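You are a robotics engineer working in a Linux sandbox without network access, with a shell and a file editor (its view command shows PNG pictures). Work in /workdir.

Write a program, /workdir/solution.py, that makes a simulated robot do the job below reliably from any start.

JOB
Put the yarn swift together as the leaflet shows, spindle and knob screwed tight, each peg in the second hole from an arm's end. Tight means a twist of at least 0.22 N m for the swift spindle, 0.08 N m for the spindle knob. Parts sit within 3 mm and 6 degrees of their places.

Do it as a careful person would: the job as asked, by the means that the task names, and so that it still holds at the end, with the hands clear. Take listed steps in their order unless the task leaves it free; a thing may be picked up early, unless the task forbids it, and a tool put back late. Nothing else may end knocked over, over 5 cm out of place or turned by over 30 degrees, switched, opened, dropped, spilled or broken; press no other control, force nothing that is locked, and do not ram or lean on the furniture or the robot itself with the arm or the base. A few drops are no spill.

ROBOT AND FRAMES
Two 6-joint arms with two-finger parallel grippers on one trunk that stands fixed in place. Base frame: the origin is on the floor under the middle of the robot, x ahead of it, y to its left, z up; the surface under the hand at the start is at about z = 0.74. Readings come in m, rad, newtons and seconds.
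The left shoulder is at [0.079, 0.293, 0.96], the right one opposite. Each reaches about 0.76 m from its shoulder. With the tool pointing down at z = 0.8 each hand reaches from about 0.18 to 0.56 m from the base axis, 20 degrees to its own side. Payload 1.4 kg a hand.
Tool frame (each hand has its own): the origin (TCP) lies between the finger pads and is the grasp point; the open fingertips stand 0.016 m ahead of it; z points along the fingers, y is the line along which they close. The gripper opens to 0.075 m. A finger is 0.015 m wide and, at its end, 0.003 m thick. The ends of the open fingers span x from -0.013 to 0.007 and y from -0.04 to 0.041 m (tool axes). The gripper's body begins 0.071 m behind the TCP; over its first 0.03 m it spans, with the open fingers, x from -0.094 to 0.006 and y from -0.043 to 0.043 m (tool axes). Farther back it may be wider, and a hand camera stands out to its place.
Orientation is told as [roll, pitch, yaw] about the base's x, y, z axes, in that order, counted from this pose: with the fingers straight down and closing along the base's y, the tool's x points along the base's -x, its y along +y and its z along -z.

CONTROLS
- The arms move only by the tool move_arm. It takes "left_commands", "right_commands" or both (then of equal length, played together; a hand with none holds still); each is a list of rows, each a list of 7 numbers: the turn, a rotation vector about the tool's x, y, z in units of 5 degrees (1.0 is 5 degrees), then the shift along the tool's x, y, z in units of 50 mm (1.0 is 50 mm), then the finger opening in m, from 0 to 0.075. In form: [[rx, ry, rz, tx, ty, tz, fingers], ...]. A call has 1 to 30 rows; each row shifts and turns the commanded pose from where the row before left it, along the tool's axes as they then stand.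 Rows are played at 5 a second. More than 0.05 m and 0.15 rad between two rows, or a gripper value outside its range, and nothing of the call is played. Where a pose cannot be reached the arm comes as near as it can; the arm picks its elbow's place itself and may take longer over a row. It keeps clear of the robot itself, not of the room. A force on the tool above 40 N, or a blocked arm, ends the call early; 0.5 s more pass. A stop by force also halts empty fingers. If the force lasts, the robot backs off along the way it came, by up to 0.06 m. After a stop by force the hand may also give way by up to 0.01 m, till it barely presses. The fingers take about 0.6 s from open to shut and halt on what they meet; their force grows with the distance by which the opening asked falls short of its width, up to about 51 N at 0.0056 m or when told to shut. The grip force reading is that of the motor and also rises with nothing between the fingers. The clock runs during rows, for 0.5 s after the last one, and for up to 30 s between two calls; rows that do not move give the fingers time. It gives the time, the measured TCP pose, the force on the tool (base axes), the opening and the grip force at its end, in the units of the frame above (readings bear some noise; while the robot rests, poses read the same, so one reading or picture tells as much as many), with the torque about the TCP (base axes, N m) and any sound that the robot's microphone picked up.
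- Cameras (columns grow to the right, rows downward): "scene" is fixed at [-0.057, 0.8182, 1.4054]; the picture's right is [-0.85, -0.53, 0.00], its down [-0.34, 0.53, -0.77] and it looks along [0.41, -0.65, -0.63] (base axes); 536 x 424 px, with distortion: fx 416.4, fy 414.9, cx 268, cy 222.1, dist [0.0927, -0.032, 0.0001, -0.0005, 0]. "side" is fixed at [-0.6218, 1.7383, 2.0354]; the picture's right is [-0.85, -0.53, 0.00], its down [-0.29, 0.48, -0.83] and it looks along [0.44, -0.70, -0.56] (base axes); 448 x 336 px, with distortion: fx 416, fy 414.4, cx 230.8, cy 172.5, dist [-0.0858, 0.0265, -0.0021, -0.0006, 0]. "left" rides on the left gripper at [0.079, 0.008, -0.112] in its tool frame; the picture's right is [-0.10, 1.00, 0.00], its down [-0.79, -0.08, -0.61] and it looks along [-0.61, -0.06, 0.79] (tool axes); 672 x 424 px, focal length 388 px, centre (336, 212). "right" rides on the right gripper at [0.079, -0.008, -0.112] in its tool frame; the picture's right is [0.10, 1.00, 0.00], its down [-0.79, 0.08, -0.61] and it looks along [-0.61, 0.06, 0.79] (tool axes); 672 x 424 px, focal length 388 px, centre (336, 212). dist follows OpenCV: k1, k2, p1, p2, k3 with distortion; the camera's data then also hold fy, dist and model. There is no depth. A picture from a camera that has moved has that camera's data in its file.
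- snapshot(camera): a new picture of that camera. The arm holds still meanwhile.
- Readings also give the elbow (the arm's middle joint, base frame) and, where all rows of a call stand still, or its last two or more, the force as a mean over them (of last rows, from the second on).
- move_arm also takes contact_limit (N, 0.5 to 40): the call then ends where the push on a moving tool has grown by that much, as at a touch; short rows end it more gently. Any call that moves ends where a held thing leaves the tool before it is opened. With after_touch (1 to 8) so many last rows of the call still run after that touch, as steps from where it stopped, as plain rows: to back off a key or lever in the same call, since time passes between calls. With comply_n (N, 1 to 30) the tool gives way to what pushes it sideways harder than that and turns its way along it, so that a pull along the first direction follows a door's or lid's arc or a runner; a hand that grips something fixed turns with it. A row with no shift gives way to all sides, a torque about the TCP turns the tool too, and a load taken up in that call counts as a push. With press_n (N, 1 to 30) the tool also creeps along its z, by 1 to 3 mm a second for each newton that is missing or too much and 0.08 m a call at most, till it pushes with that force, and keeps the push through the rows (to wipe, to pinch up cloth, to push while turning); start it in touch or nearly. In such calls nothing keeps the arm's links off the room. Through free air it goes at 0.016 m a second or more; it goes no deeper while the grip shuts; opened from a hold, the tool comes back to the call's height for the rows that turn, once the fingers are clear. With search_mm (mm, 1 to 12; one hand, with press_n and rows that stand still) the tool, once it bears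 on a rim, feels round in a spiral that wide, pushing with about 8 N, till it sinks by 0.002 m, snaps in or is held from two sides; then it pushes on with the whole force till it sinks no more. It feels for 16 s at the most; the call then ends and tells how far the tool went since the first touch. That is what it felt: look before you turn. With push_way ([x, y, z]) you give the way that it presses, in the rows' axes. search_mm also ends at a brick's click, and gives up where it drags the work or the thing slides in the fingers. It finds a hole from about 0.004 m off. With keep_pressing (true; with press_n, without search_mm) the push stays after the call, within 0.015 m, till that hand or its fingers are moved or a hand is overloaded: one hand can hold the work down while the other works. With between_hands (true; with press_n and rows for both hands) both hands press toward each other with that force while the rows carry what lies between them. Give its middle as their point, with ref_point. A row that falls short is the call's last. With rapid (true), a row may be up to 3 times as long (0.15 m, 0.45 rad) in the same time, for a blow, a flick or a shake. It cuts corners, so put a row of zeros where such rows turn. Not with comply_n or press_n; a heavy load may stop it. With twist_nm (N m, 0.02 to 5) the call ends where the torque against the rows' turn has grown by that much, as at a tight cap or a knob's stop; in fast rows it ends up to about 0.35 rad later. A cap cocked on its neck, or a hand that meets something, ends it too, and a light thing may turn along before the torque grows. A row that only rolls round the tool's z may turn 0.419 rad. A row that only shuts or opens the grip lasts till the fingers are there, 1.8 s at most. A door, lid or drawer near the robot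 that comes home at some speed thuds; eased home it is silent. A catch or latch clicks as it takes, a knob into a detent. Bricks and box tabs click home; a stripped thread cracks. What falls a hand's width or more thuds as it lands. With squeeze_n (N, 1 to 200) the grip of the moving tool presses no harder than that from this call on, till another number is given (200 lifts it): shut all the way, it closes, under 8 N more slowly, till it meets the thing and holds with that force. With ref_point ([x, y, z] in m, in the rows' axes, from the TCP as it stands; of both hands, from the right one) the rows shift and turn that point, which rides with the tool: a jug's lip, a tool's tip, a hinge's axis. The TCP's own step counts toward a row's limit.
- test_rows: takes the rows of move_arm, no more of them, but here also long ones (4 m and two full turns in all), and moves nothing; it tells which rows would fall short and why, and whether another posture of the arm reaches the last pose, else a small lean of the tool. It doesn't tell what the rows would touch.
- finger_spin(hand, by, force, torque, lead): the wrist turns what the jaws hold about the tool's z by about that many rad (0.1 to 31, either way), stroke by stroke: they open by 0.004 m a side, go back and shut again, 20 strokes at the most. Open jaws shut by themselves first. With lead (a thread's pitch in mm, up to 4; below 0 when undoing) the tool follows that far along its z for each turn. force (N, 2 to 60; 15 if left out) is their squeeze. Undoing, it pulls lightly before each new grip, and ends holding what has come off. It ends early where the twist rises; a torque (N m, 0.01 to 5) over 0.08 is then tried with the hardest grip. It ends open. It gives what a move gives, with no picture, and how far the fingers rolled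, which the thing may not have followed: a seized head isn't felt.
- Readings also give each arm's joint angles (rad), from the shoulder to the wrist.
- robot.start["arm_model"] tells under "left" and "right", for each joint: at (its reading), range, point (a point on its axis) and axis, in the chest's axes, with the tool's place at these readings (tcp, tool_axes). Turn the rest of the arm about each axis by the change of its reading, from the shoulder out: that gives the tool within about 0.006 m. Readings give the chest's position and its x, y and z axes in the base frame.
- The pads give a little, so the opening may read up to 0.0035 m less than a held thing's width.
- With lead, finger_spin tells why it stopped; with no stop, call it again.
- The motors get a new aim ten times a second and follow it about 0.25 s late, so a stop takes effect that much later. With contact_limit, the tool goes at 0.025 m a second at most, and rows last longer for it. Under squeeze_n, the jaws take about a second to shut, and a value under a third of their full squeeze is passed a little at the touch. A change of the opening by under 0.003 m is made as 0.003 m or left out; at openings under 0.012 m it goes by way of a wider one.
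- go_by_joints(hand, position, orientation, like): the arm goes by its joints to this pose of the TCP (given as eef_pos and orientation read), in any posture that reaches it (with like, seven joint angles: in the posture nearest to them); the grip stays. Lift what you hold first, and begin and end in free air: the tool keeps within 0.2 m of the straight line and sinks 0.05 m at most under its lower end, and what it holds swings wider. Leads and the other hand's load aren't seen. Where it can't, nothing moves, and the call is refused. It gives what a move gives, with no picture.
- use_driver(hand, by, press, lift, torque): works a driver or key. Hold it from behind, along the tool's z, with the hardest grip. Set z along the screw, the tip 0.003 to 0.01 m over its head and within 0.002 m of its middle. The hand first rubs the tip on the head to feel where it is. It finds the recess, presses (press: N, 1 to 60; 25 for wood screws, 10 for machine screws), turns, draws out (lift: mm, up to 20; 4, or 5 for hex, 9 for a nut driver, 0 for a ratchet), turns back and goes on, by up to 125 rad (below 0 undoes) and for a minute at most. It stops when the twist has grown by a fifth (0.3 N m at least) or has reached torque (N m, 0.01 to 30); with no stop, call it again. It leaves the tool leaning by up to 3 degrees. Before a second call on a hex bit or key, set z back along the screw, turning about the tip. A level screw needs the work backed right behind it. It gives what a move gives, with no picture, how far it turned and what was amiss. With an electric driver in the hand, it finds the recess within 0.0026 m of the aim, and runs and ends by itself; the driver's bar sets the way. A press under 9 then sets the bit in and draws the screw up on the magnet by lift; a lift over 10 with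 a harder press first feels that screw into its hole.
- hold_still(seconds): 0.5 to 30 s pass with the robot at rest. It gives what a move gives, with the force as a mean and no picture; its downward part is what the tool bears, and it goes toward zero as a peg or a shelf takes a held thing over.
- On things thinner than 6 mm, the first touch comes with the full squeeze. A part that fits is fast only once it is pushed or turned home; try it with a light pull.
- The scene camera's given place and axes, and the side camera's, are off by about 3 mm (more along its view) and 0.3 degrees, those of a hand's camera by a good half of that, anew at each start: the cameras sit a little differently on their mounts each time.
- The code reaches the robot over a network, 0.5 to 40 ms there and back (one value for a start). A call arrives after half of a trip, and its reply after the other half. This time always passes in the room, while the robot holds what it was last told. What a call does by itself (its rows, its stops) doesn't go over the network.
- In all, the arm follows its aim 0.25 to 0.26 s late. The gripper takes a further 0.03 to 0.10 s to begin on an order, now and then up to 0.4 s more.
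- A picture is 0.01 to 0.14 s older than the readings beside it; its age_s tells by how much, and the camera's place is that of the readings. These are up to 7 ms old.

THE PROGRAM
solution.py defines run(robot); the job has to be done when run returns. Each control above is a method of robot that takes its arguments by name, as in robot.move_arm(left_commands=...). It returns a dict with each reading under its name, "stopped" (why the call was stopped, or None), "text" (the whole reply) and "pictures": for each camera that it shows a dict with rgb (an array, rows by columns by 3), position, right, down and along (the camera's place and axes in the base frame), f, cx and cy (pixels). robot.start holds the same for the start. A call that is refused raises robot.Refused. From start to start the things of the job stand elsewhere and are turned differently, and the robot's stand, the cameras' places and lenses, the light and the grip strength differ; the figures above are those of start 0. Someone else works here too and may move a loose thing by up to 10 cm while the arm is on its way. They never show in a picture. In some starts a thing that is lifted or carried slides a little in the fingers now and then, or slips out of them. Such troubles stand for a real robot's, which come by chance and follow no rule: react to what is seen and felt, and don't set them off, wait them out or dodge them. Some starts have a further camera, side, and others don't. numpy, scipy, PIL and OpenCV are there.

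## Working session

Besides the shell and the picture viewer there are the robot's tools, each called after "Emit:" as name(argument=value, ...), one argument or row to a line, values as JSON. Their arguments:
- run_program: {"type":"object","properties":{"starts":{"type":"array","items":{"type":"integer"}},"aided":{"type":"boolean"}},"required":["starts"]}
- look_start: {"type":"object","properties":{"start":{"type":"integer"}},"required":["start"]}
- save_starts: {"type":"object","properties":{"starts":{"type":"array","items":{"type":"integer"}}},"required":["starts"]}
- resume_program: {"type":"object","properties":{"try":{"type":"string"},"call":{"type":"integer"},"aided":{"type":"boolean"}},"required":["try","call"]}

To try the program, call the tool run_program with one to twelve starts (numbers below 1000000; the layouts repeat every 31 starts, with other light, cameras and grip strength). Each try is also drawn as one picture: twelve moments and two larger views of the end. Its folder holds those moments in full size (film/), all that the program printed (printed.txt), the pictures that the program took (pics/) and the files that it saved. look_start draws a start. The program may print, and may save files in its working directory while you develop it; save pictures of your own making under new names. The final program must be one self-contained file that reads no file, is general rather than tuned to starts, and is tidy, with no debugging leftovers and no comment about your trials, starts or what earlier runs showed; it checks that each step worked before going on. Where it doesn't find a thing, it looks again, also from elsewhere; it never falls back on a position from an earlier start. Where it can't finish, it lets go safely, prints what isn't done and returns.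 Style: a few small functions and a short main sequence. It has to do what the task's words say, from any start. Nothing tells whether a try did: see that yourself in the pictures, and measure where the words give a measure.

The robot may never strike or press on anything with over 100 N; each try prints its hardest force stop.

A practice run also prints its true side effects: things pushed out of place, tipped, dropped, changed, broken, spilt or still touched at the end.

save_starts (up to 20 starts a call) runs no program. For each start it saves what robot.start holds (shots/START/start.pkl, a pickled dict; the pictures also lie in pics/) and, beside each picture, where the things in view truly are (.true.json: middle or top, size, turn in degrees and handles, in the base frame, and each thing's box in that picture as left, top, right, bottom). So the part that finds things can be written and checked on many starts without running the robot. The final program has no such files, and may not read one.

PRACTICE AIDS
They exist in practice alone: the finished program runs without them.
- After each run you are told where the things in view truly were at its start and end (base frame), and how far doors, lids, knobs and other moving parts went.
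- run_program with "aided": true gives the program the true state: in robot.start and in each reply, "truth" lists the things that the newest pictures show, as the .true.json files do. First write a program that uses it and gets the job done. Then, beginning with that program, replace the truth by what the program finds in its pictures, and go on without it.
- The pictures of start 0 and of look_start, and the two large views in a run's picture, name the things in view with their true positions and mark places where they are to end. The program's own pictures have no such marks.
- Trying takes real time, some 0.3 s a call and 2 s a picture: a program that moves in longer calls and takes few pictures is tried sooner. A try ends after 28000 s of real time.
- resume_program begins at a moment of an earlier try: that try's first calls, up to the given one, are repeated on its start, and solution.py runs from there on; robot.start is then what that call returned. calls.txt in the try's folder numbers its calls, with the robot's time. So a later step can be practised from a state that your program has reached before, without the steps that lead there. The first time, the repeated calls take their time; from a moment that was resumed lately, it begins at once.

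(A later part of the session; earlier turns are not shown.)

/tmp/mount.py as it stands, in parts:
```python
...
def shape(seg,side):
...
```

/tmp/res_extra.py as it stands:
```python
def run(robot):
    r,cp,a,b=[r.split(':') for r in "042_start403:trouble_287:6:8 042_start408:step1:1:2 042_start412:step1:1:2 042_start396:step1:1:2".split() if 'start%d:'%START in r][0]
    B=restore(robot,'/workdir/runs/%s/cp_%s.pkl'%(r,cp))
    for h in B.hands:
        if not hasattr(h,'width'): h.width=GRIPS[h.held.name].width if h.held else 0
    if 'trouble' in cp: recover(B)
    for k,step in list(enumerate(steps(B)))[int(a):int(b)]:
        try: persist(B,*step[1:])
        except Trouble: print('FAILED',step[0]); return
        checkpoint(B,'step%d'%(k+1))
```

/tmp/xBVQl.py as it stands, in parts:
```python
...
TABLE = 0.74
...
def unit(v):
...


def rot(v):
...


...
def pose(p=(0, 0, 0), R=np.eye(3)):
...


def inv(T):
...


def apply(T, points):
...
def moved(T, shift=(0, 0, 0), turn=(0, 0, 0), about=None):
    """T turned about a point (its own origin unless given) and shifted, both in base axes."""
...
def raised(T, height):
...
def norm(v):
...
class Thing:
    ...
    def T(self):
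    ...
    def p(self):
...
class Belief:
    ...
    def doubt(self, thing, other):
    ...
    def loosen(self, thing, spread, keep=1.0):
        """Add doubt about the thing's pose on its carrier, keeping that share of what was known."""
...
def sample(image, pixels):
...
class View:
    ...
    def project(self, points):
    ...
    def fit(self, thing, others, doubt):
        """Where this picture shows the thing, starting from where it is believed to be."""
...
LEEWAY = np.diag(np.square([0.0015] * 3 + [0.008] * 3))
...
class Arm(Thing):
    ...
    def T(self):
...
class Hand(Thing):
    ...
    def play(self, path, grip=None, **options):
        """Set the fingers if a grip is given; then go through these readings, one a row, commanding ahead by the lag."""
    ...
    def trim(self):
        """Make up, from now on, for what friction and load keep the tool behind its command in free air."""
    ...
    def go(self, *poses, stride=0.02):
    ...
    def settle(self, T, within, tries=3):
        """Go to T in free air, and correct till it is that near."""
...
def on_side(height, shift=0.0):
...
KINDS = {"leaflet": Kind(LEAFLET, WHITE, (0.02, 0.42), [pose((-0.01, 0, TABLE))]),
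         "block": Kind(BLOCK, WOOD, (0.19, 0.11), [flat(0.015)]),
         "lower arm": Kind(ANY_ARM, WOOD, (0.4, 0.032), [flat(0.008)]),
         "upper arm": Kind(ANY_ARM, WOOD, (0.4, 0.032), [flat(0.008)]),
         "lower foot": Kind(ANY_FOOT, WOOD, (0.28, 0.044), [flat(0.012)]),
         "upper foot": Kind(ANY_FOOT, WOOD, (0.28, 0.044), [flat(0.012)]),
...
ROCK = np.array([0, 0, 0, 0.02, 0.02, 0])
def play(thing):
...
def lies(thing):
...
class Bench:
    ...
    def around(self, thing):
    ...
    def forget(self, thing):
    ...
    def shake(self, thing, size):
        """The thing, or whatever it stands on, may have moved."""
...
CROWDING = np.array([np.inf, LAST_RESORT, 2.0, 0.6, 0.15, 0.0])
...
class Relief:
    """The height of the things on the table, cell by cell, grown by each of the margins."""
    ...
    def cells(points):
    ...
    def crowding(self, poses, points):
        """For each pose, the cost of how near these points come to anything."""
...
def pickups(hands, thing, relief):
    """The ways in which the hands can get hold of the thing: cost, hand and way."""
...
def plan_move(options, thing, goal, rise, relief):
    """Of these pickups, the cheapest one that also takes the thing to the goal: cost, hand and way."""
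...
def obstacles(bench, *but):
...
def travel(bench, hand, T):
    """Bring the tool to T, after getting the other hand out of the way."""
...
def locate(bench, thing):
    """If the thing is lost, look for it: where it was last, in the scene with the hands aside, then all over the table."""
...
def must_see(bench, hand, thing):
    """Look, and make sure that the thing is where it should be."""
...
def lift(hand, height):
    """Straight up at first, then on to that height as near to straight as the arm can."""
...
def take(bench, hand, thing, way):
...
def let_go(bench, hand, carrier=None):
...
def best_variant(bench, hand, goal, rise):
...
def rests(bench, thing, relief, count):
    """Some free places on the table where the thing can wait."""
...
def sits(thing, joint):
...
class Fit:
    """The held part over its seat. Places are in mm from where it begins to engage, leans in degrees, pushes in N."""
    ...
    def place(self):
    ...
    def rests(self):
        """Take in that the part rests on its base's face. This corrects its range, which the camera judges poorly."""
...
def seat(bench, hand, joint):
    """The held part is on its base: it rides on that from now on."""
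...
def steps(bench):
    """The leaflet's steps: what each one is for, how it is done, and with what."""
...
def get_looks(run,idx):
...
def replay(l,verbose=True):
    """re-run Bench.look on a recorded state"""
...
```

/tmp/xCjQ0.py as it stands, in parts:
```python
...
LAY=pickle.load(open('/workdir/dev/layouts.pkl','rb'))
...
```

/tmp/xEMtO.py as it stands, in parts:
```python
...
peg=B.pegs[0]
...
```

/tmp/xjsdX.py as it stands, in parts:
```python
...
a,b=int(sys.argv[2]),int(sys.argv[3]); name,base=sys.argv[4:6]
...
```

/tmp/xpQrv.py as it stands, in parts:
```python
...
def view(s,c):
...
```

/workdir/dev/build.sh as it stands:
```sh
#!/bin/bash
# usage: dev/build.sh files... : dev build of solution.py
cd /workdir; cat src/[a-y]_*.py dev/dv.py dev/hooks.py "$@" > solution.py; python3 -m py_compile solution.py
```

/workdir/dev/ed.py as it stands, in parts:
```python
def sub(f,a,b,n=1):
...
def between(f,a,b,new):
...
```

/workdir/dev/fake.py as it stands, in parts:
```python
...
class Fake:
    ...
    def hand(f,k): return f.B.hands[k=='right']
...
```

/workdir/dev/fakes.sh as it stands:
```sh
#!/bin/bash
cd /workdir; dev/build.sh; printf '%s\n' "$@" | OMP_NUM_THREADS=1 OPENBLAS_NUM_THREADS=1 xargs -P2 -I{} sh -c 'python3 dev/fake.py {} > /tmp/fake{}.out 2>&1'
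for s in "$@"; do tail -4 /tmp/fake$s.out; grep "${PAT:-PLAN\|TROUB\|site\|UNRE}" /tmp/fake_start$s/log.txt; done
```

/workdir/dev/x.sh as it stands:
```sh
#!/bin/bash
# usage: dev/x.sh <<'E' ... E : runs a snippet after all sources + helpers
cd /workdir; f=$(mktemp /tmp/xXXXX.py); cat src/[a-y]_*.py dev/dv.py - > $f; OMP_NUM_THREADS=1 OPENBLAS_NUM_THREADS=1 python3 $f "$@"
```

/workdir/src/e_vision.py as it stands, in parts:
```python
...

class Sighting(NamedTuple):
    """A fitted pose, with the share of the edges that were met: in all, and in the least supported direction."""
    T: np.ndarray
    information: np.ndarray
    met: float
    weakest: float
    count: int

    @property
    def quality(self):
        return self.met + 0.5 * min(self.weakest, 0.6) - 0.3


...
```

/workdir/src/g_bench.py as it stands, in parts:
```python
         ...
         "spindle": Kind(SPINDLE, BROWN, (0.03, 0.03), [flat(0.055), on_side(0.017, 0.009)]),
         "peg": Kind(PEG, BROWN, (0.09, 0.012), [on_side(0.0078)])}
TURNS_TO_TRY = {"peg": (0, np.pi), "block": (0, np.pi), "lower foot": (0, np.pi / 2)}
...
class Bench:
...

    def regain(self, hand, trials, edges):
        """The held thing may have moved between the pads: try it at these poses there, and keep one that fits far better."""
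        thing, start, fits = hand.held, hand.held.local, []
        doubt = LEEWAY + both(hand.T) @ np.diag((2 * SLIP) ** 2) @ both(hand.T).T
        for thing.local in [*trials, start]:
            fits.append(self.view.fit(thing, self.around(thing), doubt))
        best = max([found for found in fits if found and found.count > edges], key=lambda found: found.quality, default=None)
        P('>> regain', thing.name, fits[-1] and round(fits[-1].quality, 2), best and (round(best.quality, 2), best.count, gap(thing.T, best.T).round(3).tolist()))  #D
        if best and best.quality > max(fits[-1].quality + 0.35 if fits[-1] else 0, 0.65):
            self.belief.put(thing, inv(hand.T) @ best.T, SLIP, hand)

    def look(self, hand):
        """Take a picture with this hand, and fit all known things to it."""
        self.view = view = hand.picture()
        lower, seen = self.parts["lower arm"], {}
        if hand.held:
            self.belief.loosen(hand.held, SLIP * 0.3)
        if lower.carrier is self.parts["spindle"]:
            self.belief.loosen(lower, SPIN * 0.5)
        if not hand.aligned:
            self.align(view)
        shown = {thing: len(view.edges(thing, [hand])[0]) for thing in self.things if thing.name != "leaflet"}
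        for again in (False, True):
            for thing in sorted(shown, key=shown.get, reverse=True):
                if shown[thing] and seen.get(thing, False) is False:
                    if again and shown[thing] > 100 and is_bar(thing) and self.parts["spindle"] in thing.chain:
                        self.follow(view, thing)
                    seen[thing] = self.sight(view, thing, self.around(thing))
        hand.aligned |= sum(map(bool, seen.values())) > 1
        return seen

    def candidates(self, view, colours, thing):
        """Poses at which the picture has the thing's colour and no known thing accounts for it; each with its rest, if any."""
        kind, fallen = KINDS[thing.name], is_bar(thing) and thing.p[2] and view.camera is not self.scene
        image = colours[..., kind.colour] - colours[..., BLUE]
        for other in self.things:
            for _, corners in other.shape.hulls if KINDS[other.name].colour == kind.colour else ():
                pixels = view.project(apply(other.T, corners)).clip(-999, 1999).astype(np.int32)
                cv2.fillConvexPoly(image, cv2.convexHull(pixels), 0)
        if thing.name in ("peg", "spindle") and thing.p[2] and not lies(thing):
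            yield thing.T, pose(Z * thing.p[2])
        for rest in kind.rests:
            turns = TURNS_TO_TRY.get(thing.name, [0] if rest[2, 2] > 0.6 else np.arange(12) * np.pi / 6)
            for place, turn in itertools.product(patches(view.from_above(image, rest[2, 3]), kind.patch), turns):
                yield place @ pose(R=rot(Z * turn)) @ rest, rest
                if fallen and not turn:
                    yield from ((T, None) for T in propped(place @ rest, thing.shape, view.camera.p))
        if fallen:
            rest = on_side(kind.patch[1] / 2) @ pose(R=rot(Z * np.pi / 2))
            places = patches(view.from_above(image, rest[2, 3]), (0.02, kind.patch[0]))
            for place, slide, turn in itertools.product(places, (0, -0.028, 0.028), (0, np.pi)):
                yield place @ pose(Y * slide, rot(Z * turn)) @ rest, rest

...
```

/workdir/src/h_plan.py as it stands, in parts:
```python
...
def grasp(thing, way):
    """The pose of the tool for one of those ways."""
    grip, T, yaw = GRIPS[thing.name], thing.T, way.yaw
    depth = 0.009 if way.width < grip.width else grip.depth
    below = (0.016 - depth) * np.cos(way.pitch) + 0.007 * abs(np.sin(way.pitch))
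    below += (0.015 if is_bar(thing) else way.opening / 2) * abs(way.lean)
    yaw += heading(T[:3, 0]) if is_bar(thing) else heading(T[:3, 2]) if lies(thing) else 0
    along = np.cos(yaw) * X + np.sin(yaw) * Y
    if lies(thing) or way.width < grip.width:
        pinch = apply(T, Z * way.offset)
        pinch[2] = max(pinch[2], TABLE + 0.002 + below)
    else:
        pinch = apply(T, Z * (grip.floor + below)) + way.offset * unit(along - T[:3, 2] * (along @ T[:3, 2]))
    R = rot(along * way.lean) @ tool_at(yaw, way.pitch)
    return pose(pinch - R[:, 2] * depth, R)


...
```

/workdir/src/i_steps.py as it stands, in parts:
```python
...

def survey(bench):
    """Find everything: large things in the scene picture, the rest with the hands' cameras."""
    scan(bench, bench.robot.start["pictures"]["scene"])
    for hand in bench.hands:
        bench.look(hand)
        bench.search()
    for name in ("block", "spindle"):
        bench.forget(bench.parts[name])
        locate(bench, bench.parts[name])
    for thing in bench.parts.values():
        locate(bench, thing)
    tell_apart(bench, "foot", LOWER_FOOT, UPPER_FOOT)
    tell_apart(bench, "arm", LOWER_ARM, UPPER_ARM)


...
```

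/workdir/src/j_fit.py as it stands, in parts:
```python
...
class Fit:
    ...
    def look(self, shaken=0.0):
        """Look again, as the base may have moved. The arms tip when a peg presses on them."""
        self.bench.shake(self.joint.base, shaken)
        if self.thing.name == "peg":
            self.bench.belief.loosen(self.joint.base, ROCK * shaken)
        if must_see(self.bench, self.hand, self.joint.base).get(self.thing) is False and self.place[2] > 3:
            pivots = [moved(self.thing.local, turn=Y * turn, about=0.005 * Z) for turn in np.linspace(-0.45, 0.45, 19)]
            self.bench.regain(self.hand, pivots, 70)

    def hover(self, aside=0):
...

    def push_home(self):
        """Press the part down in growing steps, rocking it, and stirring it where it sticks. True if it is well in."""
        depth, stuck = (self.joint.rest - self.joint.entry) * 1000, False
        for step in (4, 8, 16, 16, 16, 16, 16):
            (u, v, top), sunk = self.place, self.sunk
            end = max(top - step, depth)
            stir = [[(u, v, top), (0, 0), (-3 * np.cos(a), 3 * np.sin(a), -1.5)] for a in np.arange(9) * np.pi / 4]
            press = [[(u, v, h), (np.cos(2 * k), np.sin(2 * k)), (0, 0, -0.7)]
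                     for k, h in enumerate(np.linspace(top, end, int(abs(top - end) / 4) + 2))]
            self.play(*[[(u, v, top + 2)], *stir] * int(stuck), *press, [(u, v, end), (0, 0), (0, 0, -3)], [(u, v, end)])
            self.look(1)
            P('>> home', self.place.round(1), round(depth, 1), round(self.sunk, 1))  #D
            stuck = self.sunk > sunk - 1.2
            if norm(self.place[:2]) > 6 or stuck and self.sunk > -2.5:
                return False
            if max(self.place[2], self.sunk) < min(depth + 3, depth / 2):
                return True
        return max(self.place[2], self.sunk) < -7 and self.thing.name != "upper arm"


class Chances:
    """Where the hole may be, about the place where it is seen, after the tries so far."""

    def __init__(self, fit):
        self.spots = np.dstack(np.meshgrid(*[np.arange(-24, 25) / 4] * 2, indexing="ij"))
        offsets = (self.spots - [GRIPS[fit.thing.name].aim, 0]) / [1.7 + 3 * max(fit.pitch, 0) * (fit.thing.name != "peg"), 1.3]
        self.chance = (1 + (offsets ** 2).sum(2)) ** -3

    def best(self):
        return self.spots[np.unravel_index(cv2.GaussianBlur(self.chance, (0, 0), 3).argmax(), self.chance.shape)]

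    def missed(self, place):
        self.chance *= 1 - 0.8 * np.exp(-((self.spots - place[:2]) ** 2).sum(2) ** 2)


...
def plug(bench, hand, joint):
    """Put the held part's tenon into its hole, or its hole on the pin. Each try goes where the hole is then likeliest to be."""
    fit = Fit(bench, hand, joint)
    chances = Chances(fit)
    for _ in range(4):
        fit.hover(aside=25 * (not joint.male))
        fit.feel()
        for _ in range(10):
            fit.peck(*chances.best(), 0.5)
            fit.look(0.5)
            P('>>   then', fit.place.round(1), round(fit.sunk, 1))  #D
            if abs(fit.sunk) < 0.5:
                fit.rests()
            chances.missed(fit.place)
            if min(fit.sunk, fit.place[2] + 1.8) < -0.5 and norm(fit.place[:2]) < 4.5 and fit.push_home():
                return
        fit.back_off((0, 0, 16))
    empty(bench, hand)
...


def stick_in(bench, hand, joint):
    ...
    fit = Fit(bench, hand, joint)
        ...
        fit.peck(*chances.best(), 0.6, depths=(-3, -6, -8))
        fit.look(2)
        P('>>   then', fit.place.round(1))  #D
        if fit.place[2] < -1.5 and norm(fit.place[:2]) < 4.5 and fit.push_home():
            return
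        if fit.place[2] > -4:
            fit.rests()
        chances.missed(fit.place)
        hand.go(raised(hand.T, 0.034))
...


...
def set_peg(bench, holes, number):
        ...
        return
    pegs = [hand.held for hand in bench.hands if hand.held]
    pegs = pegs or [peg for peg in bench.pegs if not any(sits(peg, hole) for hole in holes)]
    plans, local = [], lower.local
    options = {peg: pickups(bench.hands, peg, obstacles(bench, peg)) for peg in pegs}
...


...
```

View /workdir/m.png

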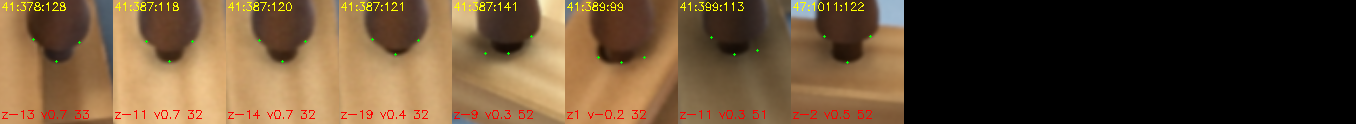

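```bash
cd /workdir; cat dev/ed.py; PYTHONPATH=dev python3 - <<'E'
from ed import *
sub('e','''class Sighting(NamedTuple):''','''def tenon_shown(view, peg):
    """How much of a peg's tenon shows beyond its foot, in mm; and how much would in free air."""
    foot = apply(peg.T, -0.035 * Z)
    sight = unit(foot - view.camera.p)
    across, cos = unit(np.cross(sight, peg.T[:3, 2])), abs(sight @ peg.T[:3, 2])
    line, ends = foot + np.outer(np.arange(-24, 100) / 4000, np.cross(sight, across)), []
    for span in ((-6.5, -5), (-1.5, 1.5), (5, 6.5)):
        strip = line[:, None] + np.outer(np.linspace(*span, 7) / 1000, across)
        light = np.log(sample(view.rgb, view.project(strip))[..., 1].mean(1) + 10)
        rise = light[6:] - light[:-6]
        first = np.argmax(rise > 0.6 * rise.max())
        ends.append((first + rise[first:first + 8].argmax()) / 4)
    return ends[1] - min(ends[0], ends[2]) - 2.5 * cos, 14 * np.sqrt(1 - cos ** 2) - 4.05 * cos


class Sighting(NamedTuple):''')
sub('g','''    def regain(self, hand, trials, edges):''','''    def turn_block(self, view):
        """The block looks the same both ways round: turn it if more of its pegs are then where they should be."""
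        block, counts = self.parts["block"], []
        ways = [block.local, block.local @ pose(R=rot(Z * np.pi))]
        for block.local in ways:
            fits = [view.fit(peg, self.around(peg), 2 * self.belief.doubt(peg, view.camera) + LEEWAY) for peg in self.pegs]
            counts.append(sum(found.quality > 0.7 and found.count > 25 for found in fits if found))
        P('>> turn block', counts)  #D
        block.local = ways[int(counts[1] > counts[0] + 1)]

    def regain(self, hand, trials, edges):''')
sub('g','''                    seen[thing] = self.sight(view, thing, self.around(thing))
''','''                    seen[thing] = self.sight(view, thing, self.around(thing))
            if not again and all(peg.carrier is block for peg in self.pegs) and False in map(seen.get, self.pegs):
                self.turn_block(view)
''')
sub('g','''        lower, seen = self.parts["lower arm"], {}
        if hand.held:''','''        lower, block, seen = self.parts["lower arm"], self.parts["block"], {}
        if hand.held:''')
between('j','''    def push_home(self):''','''class Chances:''','''    def press(self, step, stuck):
        """Press the part down by that much while rocking it, after stirring it if it is stuck; then look."""
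        u, v, top = self.place
        end = max(top - step, (self.joint.rest - self.joint.entry) * 1000)
        stir = [[(u, v, top), (0, 0), (-3 * np.cos(a), 3 * np.sin(a), -1.5)] for a in np.arange(9) * np.pi / 4]
        press = [[(u, v, h), (np.cos(2 * k), np.sin(2 * k)), (0, 0, -0.7)]
                 for k, h in enumerate(np.linspace(top, end, int(abs(top - end) / 4) + 2))]
        self.play(*[[(u, v, top + 2)], *stir] * int(stuck), *press, [(u, v, end), (0, 0), (0, 0, -3)], [(u, v, end)])
        self.look(1)

    def push_home(self):
        """Press the part down in growing steps. True if it is well in."""
        depth, stuck = (self.joint.rest - self.joint.entry) * 1000, False
        for step in (4, 8, 16, 16, 16, 16, 16):
            sunk = self.sunk
            self.press(step, stuck)
            P('>> home', self.place.round(1), round(depth, 1), round(self.sunk, 1))  #D
            stuck = self.sunk > sunk - 1.2
            if norm(self.place[:2]) > 6 or stuck and self.sunk > -2.5:
                return False
            if max(self.place[2], self.sunk) < min(depth + 3, depth / 2):
                return True
        return max(self.place[2], self.sunk) < -7 and self.thing.name != "upper arm"


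class PegFit(Fit):
    """The arms tip under a peg, and that is not always seen. So what tells that the peg goes in is that its tenon vanishes."""

    def look(self, shaken=0.0):
        self.bench.belief.loosen(self.joint.base, ROCK * shaken)
        return super().look(shaken)

    @property
    def shown(self):
        """The share of the tenon that is in sight. Where the peg's foot hides it anyway, this goes by the peg's place."""
        length, whole = tenon_shown(self.bench.view, self.thing)
        return length / whole if whole > 2.3 else 1 + self.place[2] / 10

    def push_home(self):
        stuck = False
        for step in (4, 8, 8, 8, 8, 8):
            shown, sunk = self.shown, self.sunk
            self.press(step, stuck)
            P('>> home', self.place.round(1), round(self.shown, 2))  #D
            stuck = self.shown > shown - 0.12 and (self.sunk > sunk - 1.2 or self.shown > 0.6)
            if self.shown > 0.6 and (stuck and step > 4 or norm(self.place[:2]) > 6) or norm(self.place[:2]) > 15:
                return False
            if self.shown < 0.22 and (self.sunk < -11 or shown < 0.22 and step > 4):
                return True
        return self.shown < 0.4


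''')
sub('j','''        """Look again, as the base may have moved. The arms tip when a peg presses on them."""
        self.bench.shake(self.joint.base, shaken)
        if self.thing.name == "peg":
            self.bench.belief.loosen(self.joint.base, ROCK * shaken)
        if must_see(self.bench, self.hand, self.joint.base).get(self.thing) is False and self.place[2] > 3:
            pivots = [moved(self.thing.local, turn=Y * turn, about=0.005 * Z) for turn in np.linspace(-0.45, 0.45, 19)]
            self.bench.regain(self.hand, pivots, 70)
''','''        """Look again, as the base may have moved. True if that is seen."""
        self.bench.shake(self.joint.base, shaken)
        seen = must_see(self.bench, self.hand, self.joint.base)
        if seen.get(self.thing) is False and self.place[2] > 3:
            pivots = [moved(self.thing.local, turn=Y * turn, about=0.005 * Z) for turn in np.linspace(-0.45, 0.45, 19)]
            self.bench.regain(self.hand, pivots, 70)
        return seen.get(self.joint.base)
''')
sub('j','''    fit = Fit(bench, hand, joint)
    chances, arms''','''    fit = PegFit(bench, hand, joint)
    chances, arms''')
sub('j','''        fit.look(2)
        P('>>   then', fit.place.round(1))  #D
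        if fit.place[2] < -1.5 and norm(fit.place[:2]) < 4.5 and fit.push_home():
            return
        if fit.place[2] > -4:
            fit.rests()
''','''        seen = fit.look(2)
        P('>>   then', fit.place.round(1), round(fit.shown, 2))  #D
        if fit.shown < 0.58 or fit.place[2] < -1.5 and norm(fit.place[:2]) < 4.5:
            if fit.push_home():
                return
        elif seen and fit.place[2] > -4:
            fit.rests()
''')
E
dev/x.sh <<'E'
P=lambda *a: print('    ',*a) if 'block' in str(a[0]) else None
for run,ii in (('047_start1018',[3,5,20,40,60,80,100,104,105,106,107,108]),('047_start1011',[2,3,4,5,6,30,60,100,110,116,117])):
  for i,l in zip(ii,get_looks(run,ii)):
    for flip in (0,1):
        B,h=replay(l); b=B.parts['block']
        if b in B.lost or not all(p.carrier is b for p in B.pegs): continue
        R0=b.T[:3,0].copy()
        if flip: b.local=b.local@pose(R=rot(Z*np.pi))
        t=time.process_time(); s=B.look(h)
        if flip or b.T[:3,0]@R0<0: print(run,i,'flip',flip,'right' if b.T[:3,0]@R0>0 else 'WRONG',s.get(b),[s.get(p) for p in B.pegs],'%.1fs'%(time.process_time()-t))
E
```

```text
def sub(f,a,b,n=1):
    f=f if '/' in f else [g for g in __import__('glob').glob('/workdir/src/%s_*.py'%f)][0]
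    s=open(f).read(); assert s.count(a)>=1,(f,a); open(f,'w').write(s.replace(a,b) if n==0 else s.replace(a,b,n))
def between(f,a,b,new):
    f=f if '/' in f else [g for g in __import__('glob').glob('/workdir/src/%s_*.py'%f)][0]
    s=open(f).read(); i=s.index(a); j=s.index(b,i) if b else len(s); open(f,'w').write(s[:i]+new+s[j:])
     >> turn block [np.int64(0), 0]
047_start1018 3 flip 1 WRONG True [False, None, None, False] 0.6s
     >> turn block [np.int64(0), 4]
047_start1018 5 flip 1 right True [True, True, None, True] 0.7s
047_start1018 20 flip 1 WRONG True [None, None, None, None] 0.2s
047_start1018 40 flip 1 WRONG None [None, None, None, None] 0.4s
     >> turn block [np.int64(0), 0]
047_start1018 60 flip 1 WRONG True [False, None, False, None] 0.7s
047_start1018 80 flip 1 WRONG None [None, None, None, None] 0.3s
047_start1018 100 flip 1 WRONG None [None, None, None, None] 0.3s
047_start1018 104 flip 1 WRONG None [None, None, None, None] 0.3s
047_start1018 105 flip 1 WRONG None [None, None, None, None] 0.6s
047_start1018 106 flip 1 WRONG None [None, None, None, None] 0.6s
047_start1018 107 flip 1 WRONG None [None, None, None, None] 0.3s
     >> turn block [np.int64(0), 4]
047_start1018 108 flip 1 right True [True, True, True, True] 1.2s
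     >> turn block [np.int64(0), 3]
047_start1011 3 flip 1 right True [None, True, True, True] 0.8s
     >> turn block [np.int64(0), 0]
047_start1011 4 flip 1 WRONG True [False, False, False, False] 0.8s
     >> turn block [np.int64(0), 2]
047_start1011 5 flip 1 right True [None, None, None, None] 0.2s
047_start1011 6 flip 1 WRONG None [None, None, None, None] 0.1s
047_start1011 30 flip 1 WRONG None [None, None, None, None] 0.3s
047_start1011 60 flip 1 WRONG None [None, None, None, None] 0.3s
047_start1011 100 flip 1 WRONG None [None, None, None, None] 0.3s
047_start1011 110 flip 1 WRONG None [None, None, None, None] 0.6s
047_start1011 116 flip 1 WRONG None [None, None, None, None] 0.4s
     >> turn block [np.int64(0), 4]
047_start1011 117 flip 1 right True [True, True, None, True] 0.9s
```

```bash
cd /workdir; sed -n 1,84p src/h_plan.py; sed -n 172,265p src/h_plan.py; cat src/f_hand.py
```

```text
# ---------------------------------------------------------------- room to move, and ways to hold things

CELL, CORNER = 0.002, np.array([-0.1, -0.8])
MARGINS = (-0.004, 0.002, 0.005, 0.01, 0.02)
LAST_RESORT = 20.0
CROWDING = np.array([np.inf, LAST_RESORT, 2.0, 0.6, 0.15, 0.0])
JOINT_MARGINS = np.array([0.1, 0.1, 0.25, 0.06, 0.1, 0.12])


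class Relief:
    """The height of the things on the table, cell by cell, grown by each of the margins."""

    def __init__(self, things):
        top = np.zeros((550, 850), np.float32)
        pieces = [apply(thing.T, corners) for thing in things for _, corners in thing.shape.hulls]
        for corners in sorted(pieces, key=lambda corners: corners[:, 2].max()):
            cv2.fillConvexPoly(top, cv2.convexHull(self.cells(corners)[:, ::-1].copy()), corners[:, 2].max())
        discs = [cv2.getStructuringElement(cv2.MORPH_ELLIPSE, (2 * round(max(m, 0) / CELL) + 1,) * 2) for m in MARGINS]
        self.tops = np.dstack([np.maximum(cv2.dilate(top, disc) + m, TABLE - 0.001 + min(m, 0))
                               for m, disc in zip(MARGINS, discs)])

    @staticmethod
    def cells(points):
        return np.clip(np.round((points[..., :2] - CORNER) / CELL), 0, [549, 849]).astype(np.int32)

    def crowding(self, poses, points):
        """For each pose, the cost of how near these points come to anything."""
        points = spread_out(poses, points)
        cells = self.cells(points)
        return CROWDING[(points[..., 2:] > self.tops[cells[..., 0], cells[..., 1]]).all(1).sum(1)]


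STAND_RELIEF = Relief([Thing("stand", STAND)])


def strain(hand, poses):
    """For each pose of the tool, the cost of how near the joints are to their ends."""
    q = hand.joints(poses)
    spare = np.minimum(q - LIMITS[:, 0], LIMITS[:, 1] - q) / JOINT_MARGINS
    least = spare.min(-1)
    return (1.5 / np.maximum(spare, 1) ** 2).sum(-1) + np.where(least > 1, 0, np.where(least > 0.4, LAST_RESORT, np.inf))


def hand_skin(opening):
    return gripper(round(opening * 500) * 2).skin


def cost(hand, poses, relief, opening):
    """For each pose of the tool, how awkward it is; infinite if it is out of reach or in something's way."""
    total = strain(hand, poses)
    reached = np.isfinite(total)
    total[reached] += relief.crowding(poses[reached], hand_skin(opening))
    return total


class Grip(NamedTuple):
    """How a kind of part is held."""
    width: float
    depth: float  # how far ahead of the TCP the fingers pinch it
    floor: float  # the fingertips stay above this z of the part
    pitch: float  # the lean of the hand that shows its fit best
    steep: float  # beyond this lean the camera shows its fit poorly
    aim: float = 0.0  # mm by which its hole lies farther ahead than the camera makes it seem
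    offsets: tuple = (0.0,)  # places along a bar
    necks: tuple = ()  # other places along its axis, with their widths


class Way(NamedTuple):
    """One way to hold a part: the hand faces by the yaw, leans forward by the pitch and sideways by the lean."""
    yaw: float
    pitch: float
    offset: float
    width: float
    lean: float = 0.0

    @property
    def opening(self):
        return self.width + (0.013 if self.lean else 0.02)


FOOT_GRIP = Grip(0.044, 0.004, -0.007, 0.25, 0.7, offsets=(0, 0.037, 0.05, -0.05, 0.075, -0.075))
ARM_GRIP = Grip(0.032, 0.008, -0.005, 0.25, 0.7, 0.8, (0, 0.031, 0.045, -0.045, 0.07, -0.07, 0.1, -0.1))


def dislike(thing, way):
    if is_bar(thing):
        return 15 * abs(way.offset) + (way.offset < 0) + 15 * abs(way.lean)
    return 4 * abs(way.lean) + 2 * (way.width < 0.01)


def pickups(hands, thing, relief):
    """The ways in which the hands can get hold of the thing: cost, hand and way."""
    found = []
    for opening, group in itertools.groupby(sorted(ways_to_hold(thing), key=lambda way: way.opening), lambda way: way.opening):
        ways = list(group)
        poses = np.array([grasp(thing, way) for way in ways])
        waits = np.array([before(T) for T in poses])
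        for hand in hands:
            total = cost(hand, poses, relief, opening) + cost(hand, waits, relief, opening) / 3
            total += [dislike(thing, way) for way in ways]
            total += 0.15 * np.abs(hand.joints(waits) - hand.joints(hand.T)).max(1)
            for T in hand.mishaps:
                total += 3 * (np.linalg.norm((poses - T)[:, :3] * [1, 1, 1, 25], axis=(1, 2)) < 0.7)
            found += [(value, hand, way) for value, way in zip(total, ways) if np.isfinite(value)]
    return sorted(found, key=lambda option: option[0])


def overhang(thing):
    """The shift that draws the thing out from under the robot's stand."""
    points = apply(thing.T, thing.shape.skin)
    return X * np.max(0.18 - points[np.abs(points[:, 1]) < 0.44, 0], initial=0)


def near_stand(hand, T, opening):
    """The robot keeps its hands off its stand by their readings, wherever they truly are."""
    return 0 if T[0, 3] > 0.36 else 10 * min(STAND_RELIEF.crowding(hand.reading(T)[None], hand_skin(opening))[0], 1)


def plan_move(options, thing, goal, rise, relief):
    """Of these pickups, the cheapest one that also takes the thing to the goal: cost, hand and way."""
    best, known = (np.inf, None, None), {}
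    if relief.crowding(moved(thing.T, 0.04 * Z + overhang(thing))[None], thing.shape.skin) >= LAST_RESORT:
        return best
    for value, hand, way in options:
        if value >= best[0]:
            break
        key = (hand, way[1:4]) if not is_bar(thing) and not lies(thing) else (hand, way[:4])
        if key not in known:
            known[key] = delivery(hand, thing, inv(thing.T) @ grasp(thing, way._replace(lean=0)), goal, rise, relief).min()
        if value + known[key] < best[0]:
            total = value + known[key] + near_stand(hand, grasp(thing, way), way.opening)
            best = min(best, (total, hand, way), key=lambda plan: plan[0])
    return best


def within_reach(hand, read):
    """This reading, drawn towards the arm's base or away from it till the arm can get there."""
    out = unit((read[:3, 3] - shoulder(hand.sign)) * [1, 1, 0])
    for shift in sorted(np.arange(-0.25, 0.1, 0.01), key=abs):
        if slack(inverse(hand.sign, moved(read, out * shift))) > 0.04:
            return moved(read, out * shift)
    return clamped(hand.sign, read, 0.05)


def crossing(hand, tops, bow):
    """Readings that lead from one pose to the other by the joints, which bow out by that much on the way."""
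    qa, qb = inverse(hand.sign, np.array(tops))
    shares = np.linspace(0, 1, int(((np.abs(qb - qa) + 1.3 * np.abs(bow)) * [1.2, 1.2, 1, 1, 1, 1]).max() / 0.115) + 2)
    q = qa + np.outer(shares, qb - qa) + np.outer(np.sin(np.pi * shares), bow)
    return [forward(hand.sign, joints)[0] for joints in q] if slack(q).min() > 0.02 else []


def route(hand, goal, relief):
    """Readings that lead to the goal, or as near as the arm gets: up, across as low as is safe, and down."""
    points = hand.shape.skin
    if hand.held:
        points = np.vstack([points, apply(hand.held.local, hand.held.shape.skin)])
    ends = (hand.arm.read, within_reach(hand, hand.reading(goal)))
    errors = (inv(hand.arm.read) @ hand.T, inv(hand.reading(goal)) @ goal)
    lowest = [apply(T, points)[:, 2].min() for T in (hand.T, goal)]
    best, bows = (np.inf, None), np.outer((0, -0.3, 0.3), (0, 1, -1.2, 0.2, 0, 0))
    for _ in range(12):
        for height, bow in itertools.product((0.765, 0.79, 0.82, 0.85, 0.88, 0.91, 0.94), bows):
            tops = [within_reach(hand, raised(T, max(height - low, 0))) for T, low in zip(ends, lowest)]
            if across := crossing(hand, tops, bow):
                path = line(ends[0], tops[0], 0.03)[:-1] + across + line(tops[1], ends[1], 0.025)
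                dense = np.array([between(A, B, k) @ between(*errors, i / len(across))
                                  for i, (A, B) in enumerate(zip(across, across[1:])) for k in (0.33, 0.67, 1)])
                on_way = np.minimum(*[np.linalg.norm(dense[:, :3, 3] - T[:3, 3], axis=1) for T in (hand.T, goal)]) > 0.03
                crowding = relief.crowding(dense, points)
                if crowding.max() < LAST_RESORT:
                    best = min(best, (8 * (crowding * on_way).max() + 0.05 * len(path), path), key=lambda option: option[0])
        if best[1]:
            return best[1]
        bows = bows * [0, 1, 1, 1, 0, 0] * 0.8 + RANDOM.normal(0, [0.2, 0.1, 0.1, 0.1, 0, 0.6], bows.shape)
    raise Trouble(f"the {hand.name} hand finds no clear way")

# ---------------------------------------------------------------- hands

OPEN = 0.075
BUMP = 11.0  # N, more than the joints' friction shows in free air
ARM_ERRORS = [0.03] * 5 + [0.07] + [0.03] * 4 + [0.006] * 3 + [0.012] * 2 + [0.005] * 3
WOBBLE = np.array([0.0006] * 3 + [0.0026] * 3)
MOST_LAG = np.array([0.01] * 3 + [0.04] * 3)


class Arm(Thing):
    """The tool's pose by its reading, with the joints' offsets and sag and the errors of the base and the tool."""

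    def __init__(self, sign):
        super().__init__("arm", local=np.zeros(len(ARM_ERRORS)))
        self.sign, self.read, self.cache = sign, None, None

    def true(self, read, errors=None):
        e = self.local if errors is None else errors
        q = inverse(self.sign, read)
        T, joints = forward(self.sign, q)
        out = np.array([np.cos(q[0]), -self.sign * np.sin(q[0]), 0])
        load = np.r_[(joints[:3] - T[:3, 3]) @ out, (joints[3] - T[:3, 3]) @ np.cross(Z, out)]
        T = forward(self.sign, q + e[:6] + np.r_[0, e[6:10] * load, 0])[0] @ inv(T) @ read @ pose(e[15:])
        return moved(T, e[10:13], np.r_[e[13:15], 0], shoulder(self.sign))

    def note(self, read):
        self.read, self.cache = read, {}

    @property
    def T(self):
        if "T" not in self.cache:
            self.cache["T"] = self.true(self.read)
        return self.cache["T"]

    def nudge(self, step):
        self.local = self.local + step
        self.cache.pop("T", None)

    def own_slope(self):
        if "slope" not in self.cache:
            steps = self.local + 1e-5 * np.eye(len(self.local))
            self.cache["slope"] = np.column_stack([gap(self.T, self.true(self.read, e)) / 1e-5 for e in steps])
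        return self.cache["slope"]


def line(A, B, stride, turn=0.14):
    """The poses of the rows that lead straight from A to B."""
    d = gap(A, B)
    count = int(np.ceil(max(norm(d[:3]) / stride, norm(d[3:]) / min(turn, 9 * stride), 1e-3)))
    return [between(A, B, (i + 1) / count) for i in range(count)]


class Trouble(Exception):
    """A step did not go as planned."""


class Hand(Thing):
    """A gripper with its camera. It is told true poses, and works out the readings that go with them."""

    def __init__(self, robot, side, belief):
        self.robot, self.belief, self.sign = robot, belief, 1 if side == "left" else -1
        self.arm = belief.enter(Arm(self.sign), ARM_ERRORS)
        super().__init__(side, carrier=self.arm)
        belief.enter(self, WOBBLE)
        self.grip, self.held, self.width, self.aligned, self.mishaps = OPEN, None, 0, False, []
        self.note(robot.start)
        self.command, self.lag = self.arm.read, np.zeros(6)
        mount = inv(self.arm.read) @ stated_pose(robot.start["pictures"][side])
        self.camera = belief.enter(Thing("camera", local=mount, carrier=self), [0.002] * 3 + [0.003] * 3)

    def note(self, reply):
        R = Rotation.from_euler("xyz", reply[self.name + "_orientation"]).as_matrix() @ DOWN
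        read = pose(reply[self.name + "_eef_pos"], R)
        if self.arm.read is not None:
            keep = np.exp(-norm(gap(self.arm.read, read) * [8, 8, 8, 2, 2, 2]) - 0.02)
            self.local = between(np.eye(4), self.local, keep)
            self.belief.loosen(self, WOBBLE * np.sqrt(1 - keep ** 2), keep)
            self.belief.loosen(self.arm, np.multiply(ARM_ERRORS, 0.02 * np.sqrt(1 - keep)))
        self.arm.note(read)
        self.reply, self.force = reply, np.array(reply[self.name + "_contact_force"])
        self.opening = reply[self.name + "_opening"]
        self.shape = gripper(round(self.opening * 500) * 2)

    def picture(self):
        return View(self.robot.snapshot(camera=self.name)["pictures"][self.name], self.camera)

    def reading(self, T):
        """The reading at which the tool truly is at T."""
        read = T
        for _ in range(4):
            d = gap(self.arm.true(read) @ self.local, T)
            read = moved(read, d[:3], d[3:])
        return read

    def pushing(self, T, force, point):
        """The command under which the tool, held at T, pushes with that force at that point."""
        return sprung(self.sign, self.reading(T), np.r_[force, np.cross(point - T[:3, 3], force)])

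    def joints(self, poses):
        """The joint readings, roughly, for true poses of the tool."""
        return inverse(self.sign, poses) - self.arm.local[:6]

    def play(self, path, grip=None, **options):
        """Set the fingers if a grip is given; then go through these readings, one a row, commanding ahead by the lag."""
        aims = [self.command]
        if grip is not None:
            self.grip, aims = grip, aims * 2
        for T in path:
            wanted = moved(T, self.lag[:3], self.lag[3:])
            aim = clamped(self.sign, wanted)
            if norm(gap(aim, wanted)[:3]) > 0.02:
                raise Trouble(f"the {self.name} arm does not reach that far")
            aims += line(aims[-1], aim, 0.049, 0.44 if "rapid" in options else 0.14)
        for first in range(0, len(aims) - 1, 30):
            part = aims[first:first + 31]
            steps = [inv(A) @ B for A, B in zip(part, part[1:])]
            rows = [[*map(float, np.r_[np.degrees(rotvec(d)) / 5, d[:3, 3] / 0.05]), self.grip] for d in steps]
            self.note(self.robot.move_arm(**{self.name + "_commands": rows}, **options))
            self.command = part[-1]
            stopped = self.reply["stopped"]
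            if stopped or "out of reach" in self.reply["text"] or norm(gap(self.command, self.arm.read)[:3]) > 0.06:
                self.rest()
                raise Trouble(f"the {self.name} arm was stopped: {stopped or 'it fell short'}")
            if self.slipped:
                raise Trouble(f"the {self.held.name} has slipped")

    @property
    def slipped(self):
        return self.held and abs(self.opening - self.width) > 0.003

    def rest(self):
        """Take the load off the arm: its command becomes the pose that it has."""
        here = {"position": "_eef_pos", "orientation": "_orientation", "like": "_joint angles"}
        self.command, self.lag = self.arm.read, np.zeros(6)
        self.note(self.robot.go_by_joints(hand=self.name, **{key: self.reply[self.name + v] for key, v in here.items()}))

    def trim(self):
        """Make up, from now on, for what friction and load keep the tool behind its command in free air."""
        self.lag = np.clip(gap(self.arm.read, self.command), -MOST_LAG, MOST_LAG)

    def go(self, *poses, stride=0.02):
        path = [self.arm.read]
        for T in poses:
            path += line(path[-1], self.reading(T), stride)
        self.play(path[1:])

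    def settle(self, T, within, tries=3):
        """Go to T in free air, and correct till it is that near."""
        for _ in range(tries):
            d = gap(self.T, T)
            if max(norm(d[:2]), abs(d[2]) / 2, norm(d[3:]) / 12) < within:
                break
            if norm(self.force) > BUMP:
                raise Trouble(f"the {self.name} hand has met something")
            self.trim()
            self.go(T)

    def fingers(self, opening):
        self.grip = float(np.clip(opening, 0, OPEN))
        self.play([self.arm.read])
```

```bash
cd /workdir; PYTHONPATH=dev python3 - <<'E'
from ed import *
sub('g','''[on_side(0.0078)])}''','''[on_side(0.0078 + top) for top in (0, 0.03, 0.082)])}''')
sub('g','''        for rest in kind.rests:
            turns =''','''        relief = Relief(self.things)
        for rest in kind.rests:
            turns =''')
sub('g','''                yield place @ pose(R=rot(Z * turn)) @ rest, rest
                if fallen''','''                if relief.bears(raised(place @ rest, -0.012), thing.shape.skin):
                    yield place @ pose(R=rot(Z * turn)) @ rest, rest
                if fallen''')
sub('h','''        return CROWDING[(points[..., 2:] > self.tops[cells[..., 0], cells[..., 1]]).all(1).sum(1)]
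''','''        return CROWDING[(points[..., 2:] > self.tops[cells[..., 0], cells[..., 1]]).all(1).sum(1)]

    def bears(self, T, points):
        """Whether there is something right under these points: the table or a thing."""
        return np.isinf(self.crowding(raised(T, -0.012)[None], points)[0])
''')
sub('g','relief.bears(raised(place @ rest, -0.012), thing','relief.bears(place @ rest, thing')
sub('h','''max(pinch[2], TABLE + 0.002 + below)''','''max(pinch[2], (T[2, 3] - 0.0078 if thing.name == "peg" and lies(thing) else TABLE) + 0.002 + below)''')
sub('j','''    pegs = [hand.held for hand in bench.hands if hand.held]
    pegs = pegs or [peg for peg in bench.pegs if not any(sits(peg, hole) for hole in holes)]
''','''    loose = [peg for peg in bench.pegs if not any(sits(peg, hole) for hole in holes)]
    on_arms = [peg for peg in loose if lies(peg) and peg.p[2] > lower.p[2]]
    pegs = [hand.held for hand in bench.hands if hand.held] or on_arms or loose
''')
sub('i','''        locate(bench, bench.parts[name])
    for thing in bench.parts.values():''','''        locate(bench, bench.parts[name])
        bench.turn_block(bench.view)
    for thing in bench.parts.values():''') if 0 else None
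sub('k','''        locate(bench, bench.parts[name])
    for thing in bench.parts.values():''','''        locate(bench, bench.parts[name])
        bench.turn_block(bench.view)
    for thing in bench.parts.values():''') if 'def survey' in open('src/k_main.py').read() else sub('i','''        locate(bench, bench.parts[name])
    for thing in bench.parts.values():''','''        locate(bench, bench.parts[name])
        bench.turn_block(bench.view)
    for thing in bench.parts.values():''')
E
grep -n "leaflet\|LEAFLET" src/b_shapes.py; dev/x.sh <<'E'
for n,k in KINDS.items(): print(n,[bool(Relief([]).bears(pose((.4,.1,0))@r,k.shape.skin)) for r in k.rests])
E
PAT='TROUB\|UNRE\|turn block' dev/fakes.sh 3 17 2>&1 | tail -20
```

```text
126:LEAFLET = Shape(0.008)
128:    LEAFLET.hull([(x, y, z) for y in (-0.212, 0.212) for k in (share, share + 0.1)
133:    LEAFLET.edge(a, b, unit(front + out / 20), unit(out / 20 - front), SMOOTH, roughness=0.002)
leaflet [True]
block [True]
lower arm [True]
upper arm [True]
lower foot [True]
upper foot [True]
knob [True]
ring [True]
spindle [False, True]
peg [True, False, False]
  File "<string>", line 2079, in stick_in
  File "<string>", line 1977, in shown
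  File "<string>", line 627, in tenon_shown
AttributeError: 'NoneType' object has no attribute 'camera'
  File "<string>", line 2079, in stick_in
  File "<string>", line 1977, in shown
  File "<string>", line 627, in tenon_shown
AttributeError: 'NoneType' object has no attribute 'camera'
```

```bash
cd /workdir; cat > /tmp/lay.py <<'E'
_steps=steps
def lay_on(bench,holes,where):
    """dev: lay a peg on an arm / the block and forget it"""
    best=(np.inf,)
    for peg in [p for p in bench.pegs if p.carrier is bench.parts['block']]:
        relief=obstacles(bench,peg); opts=pickups(bench.hands,peg,relief)
        if where=='arm': goals=[h.base.T@pose([h.seat[0,3]*0.85,0,0.008+0.0078],rot(Y*s*np.pi/2)) for h in holes for s in (1,-1)]
        else: goals=[bench.parts['block'].T@pose([-0.05,0,0.015+0.0078],rot(Z*a)@rot(Y*np.pi/2)) for a in (1.57,-1.57)]
        for g in goals:
            t,hand,way=plan_move(opts,peg,g,0.02,relief)
            if t<best[0]: best=(t,hand,way,peg,g)
    t,hand,way,peg,g=best; P('>> LAY',t,way,g[:3,3])
    take(bench,hand,peg,way)
    g=best_variant(bench,hand,g,0.02)
    travel(bench,hand,raised(g,0.02)@inv(peg.local)); bench.look(hand); hand.trim()
    hand.settle(raised(g,0.008)@inv(peg.local),0.001); bench.look(hand)
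    hand.go(raised(g,0.0)@inv(peg.local),stride=0.007); let_go(bench,hand); lift(hand,0.05); bench.forget(peg)
    P('>> LAID',[t['centre'] for t in bench.robot.truth if t['name']=='yarn peg'])
def steps(bench):
    s=_steps(bench); holes=s[-1][2]
    return s[:9]+[('lay',lay_on,holes,'arm')]+s[9:10]+[('lay',lay_on,holes,'block')]+s[10:]
E
grep -n "truth" dev/hooks.py | head -5 | cut -c1-200; dev/res.sh "047_start1011:step9:9:16 047_start1018:step9:9:16" /tmp/lay.py
```

```text
8:    def __init__(s,r,n=0): s.r=r; s.start=r.start; s.n=n; s.Refused=r.Refused; s.truth=r.start.get('truth'); s.npic=0; s.t=r.start.get('time_s',0)
16:            s.truth=o.get('truth',s.truth); s.t=o.get('time_s',s.t)
21:            extra=[l for l in o['text'].split('\n') if not l.startswith(('time_s','left_e','right_e','left_o','right_o','left_c','right_c','left_f','right_f','left_g','right_g','left_j','right_j','
40:    LOOKS.append(dict(state=state,n=self.robot.n,pic=dict(pic,rgb=None,png=cv2.imencode('.png',np.asarray(pic['rgb'],np.uint8))[1]),cam=cam.T,things=[(t.name,t.T) for t in self.things],hands=[(h.T,
55:    for u in truth_things(B.robot.truth or []):
047_start1011 == checkpoint step9 call 406 t 554
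047_start1018 == checkpoint step9 call 413 t 539
```

```bash
cd /workdir; PYTHONPATH=dev python3 - <<'E'
from ed import *
sub('g','if relief.bears(place @ rest, thing.shape.skin):','if thing.name != "peg" or relief.bears(place @ rest, thing.shape.skin):')
E
cat dev/fakes.sh; grep -n "Bench.look\|Bench.regain\|^def \|^class " dev/fake*.py | head -20
```

```text
#!/bin/bash
cd /workdir; dev/build.sh; printf '%s\n' "$@" | OMP_NUM_THREADS=1 OPENBLAS_NUM_THREADS=1 xargs -P2 -I{} sh -c 'python3 dev/fake.py {} > /tmp/fake{}.out 2>&1'
for s in "$@"; do tail -4 /tmp/fake$s.out; grep "${PAT:-PLAN\|TROUB\|site\|UNRE}" /tmp/fake_start$s/log.txt; done
6:class Fake:
30:def look(B,hand,*a,**k): F.B=B; return {t:True for t in B.things}
31:def survey(B):
37:def take(B,hand,thing,way):
46:def peck(fit,u,v,gain,depths=0): fit.play([(u,v,16)],[(u,v,0 if v==6 else -3.5)]); F.t+=1.2+6*(v!=6)
47:def tighten(S,torque):
50:m.Bench.search=lambda B:B.lost.clear(); m.Bench.look=look; m.Bench.sight=lambda *a:True
```

```bash
cd /workdir; sed -i 's/^m.Bench.search=/m.tenon_shown=lambda v,p:(0,0); m.Bench.search=/' dev/fake.py; PAT='TROUB\|UNRE' dev/fakes.sh 3 17 2>&1 | tail -10 | cut -c1-250; dev/res.sh "047_start1011:step9:9:16 047_start1018:step9:9:16" /tmp/lay.py
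```

```text
The yarn swift is together.
3 robot 594 s, cpu 16 s
The yarn swift is together.
17 robot 535 s, cpu 14 s
047_start1011 == checkpoint step9 call 406 t 554
047_start1018 == checkpoint step9 call 413 t 539
```

Emit:
resume_program(
  try="047_start1011",
  call=406,
  aided=true,
)

```text
start 1011: the program ran to its end; ended at 626 s after 49 calls; force stops 0; side effects: none; picture: runs/048_start1011/film.png
truly, at the start (base frame, m): lower swift foot middle [0.498, 0.132, 0.752], turned -4.0 degrees; upper swift foot middle [0.504, 0.338, 0.752], turned -102.0 degrees; bearing ring middle [0.294, 0.139, 0.745], turned -146.0 degrees; swift arm middle [0.292, 0.376, 0.748], turned -82.0 degrees; swift arm middle [0.289, -0.118, 0.748], turned -78.0 degrees; yarn peg middle [0.558, -0.139, 0.805], turned -79.0 degrees; yarn peg middle [0.612, -0.128, 0.805], turned -79.0 degrees; yarn peg middle [0.568, -0.193, 0.805], turned -79.0 degrees; yarn peg middle [0.623, -0.182, 0.805], turned -79.0 degrees; swift spindle middle [0.612, 0.019, 0.757], turned 34.0 degrees; spindle knob middle [0.507, 0.041, 0.751], turned -15.0 degrees; peg block middle [0.582, -0.118, 0.755], turned -79.0 degrees
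truly, at the end (base frame, m): lower swift foot middle [0.386, 0.197, 0.752], turned 75.0 degrees; upper swift foot middle [0.386, 0.197, 0.752], turned 165.0 degrees; bearing ring middle [0.386, 0.197, 0.801], turned -164.0 degrees; swift arm middle [0.386, 0.197, 0.814], turned 163.0 degrees; swift arm middle [0.386, 0.197, 0.814], turned -107.0 degrees; yarn peg middle [0.519, 0.156, 0.857], turned -108.0 degrees; yarn peg middle [0.612, -0.127, 0.805], turned -79.0 degrees; yarn peg middle [0.567, -0.192, 0.805], turned -79.0 degrees; yarn peg middle [0.622, -0.181, 0.805], turned -79.0 degrees; swift spindle middle [0.386, 0.197, 0.789], turned -97.0 degrees; spindle knob middle [0.386, 0.197, 0.835], turned 136.0 degrees; leaflet middle [0.784, 0.13, 0.873], turned -90.0 degrees; peg block middle [0.581, -0.118, 0.755], turned -79.0 degrees; red t-shirt middle [0.445, -0.72, 0.742], its own corners (two of the hem, then the upper outer ends) [[0.227, -0.587, 0.742], [0.254, -0.887, 0.743], [0.566, -0.94, 0.743], [0.525, -0.481, 0.743]], the middle of its top edge [0.624, -0.704, 0.742], 100% lying open
not enough values to unpack (expected 5, got 1); trying again
not enough values to unpack (expected 5, got 1); trying again
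not enough values to unpack (expected 5, got 1); trying again
not enough values to unpack (expected 5, got 1); trying again
not enough values to unpack (expected 5, got 1); trying again
not enough values to unpack (expected 5, got 1); trying again
not enough values to unpack (expected 5, got 1); trying again
not enough values to unpack (expected 5, got 1); trying again
not enough values to unpack (expected 5, got 1); trying again
FAILED lay
```

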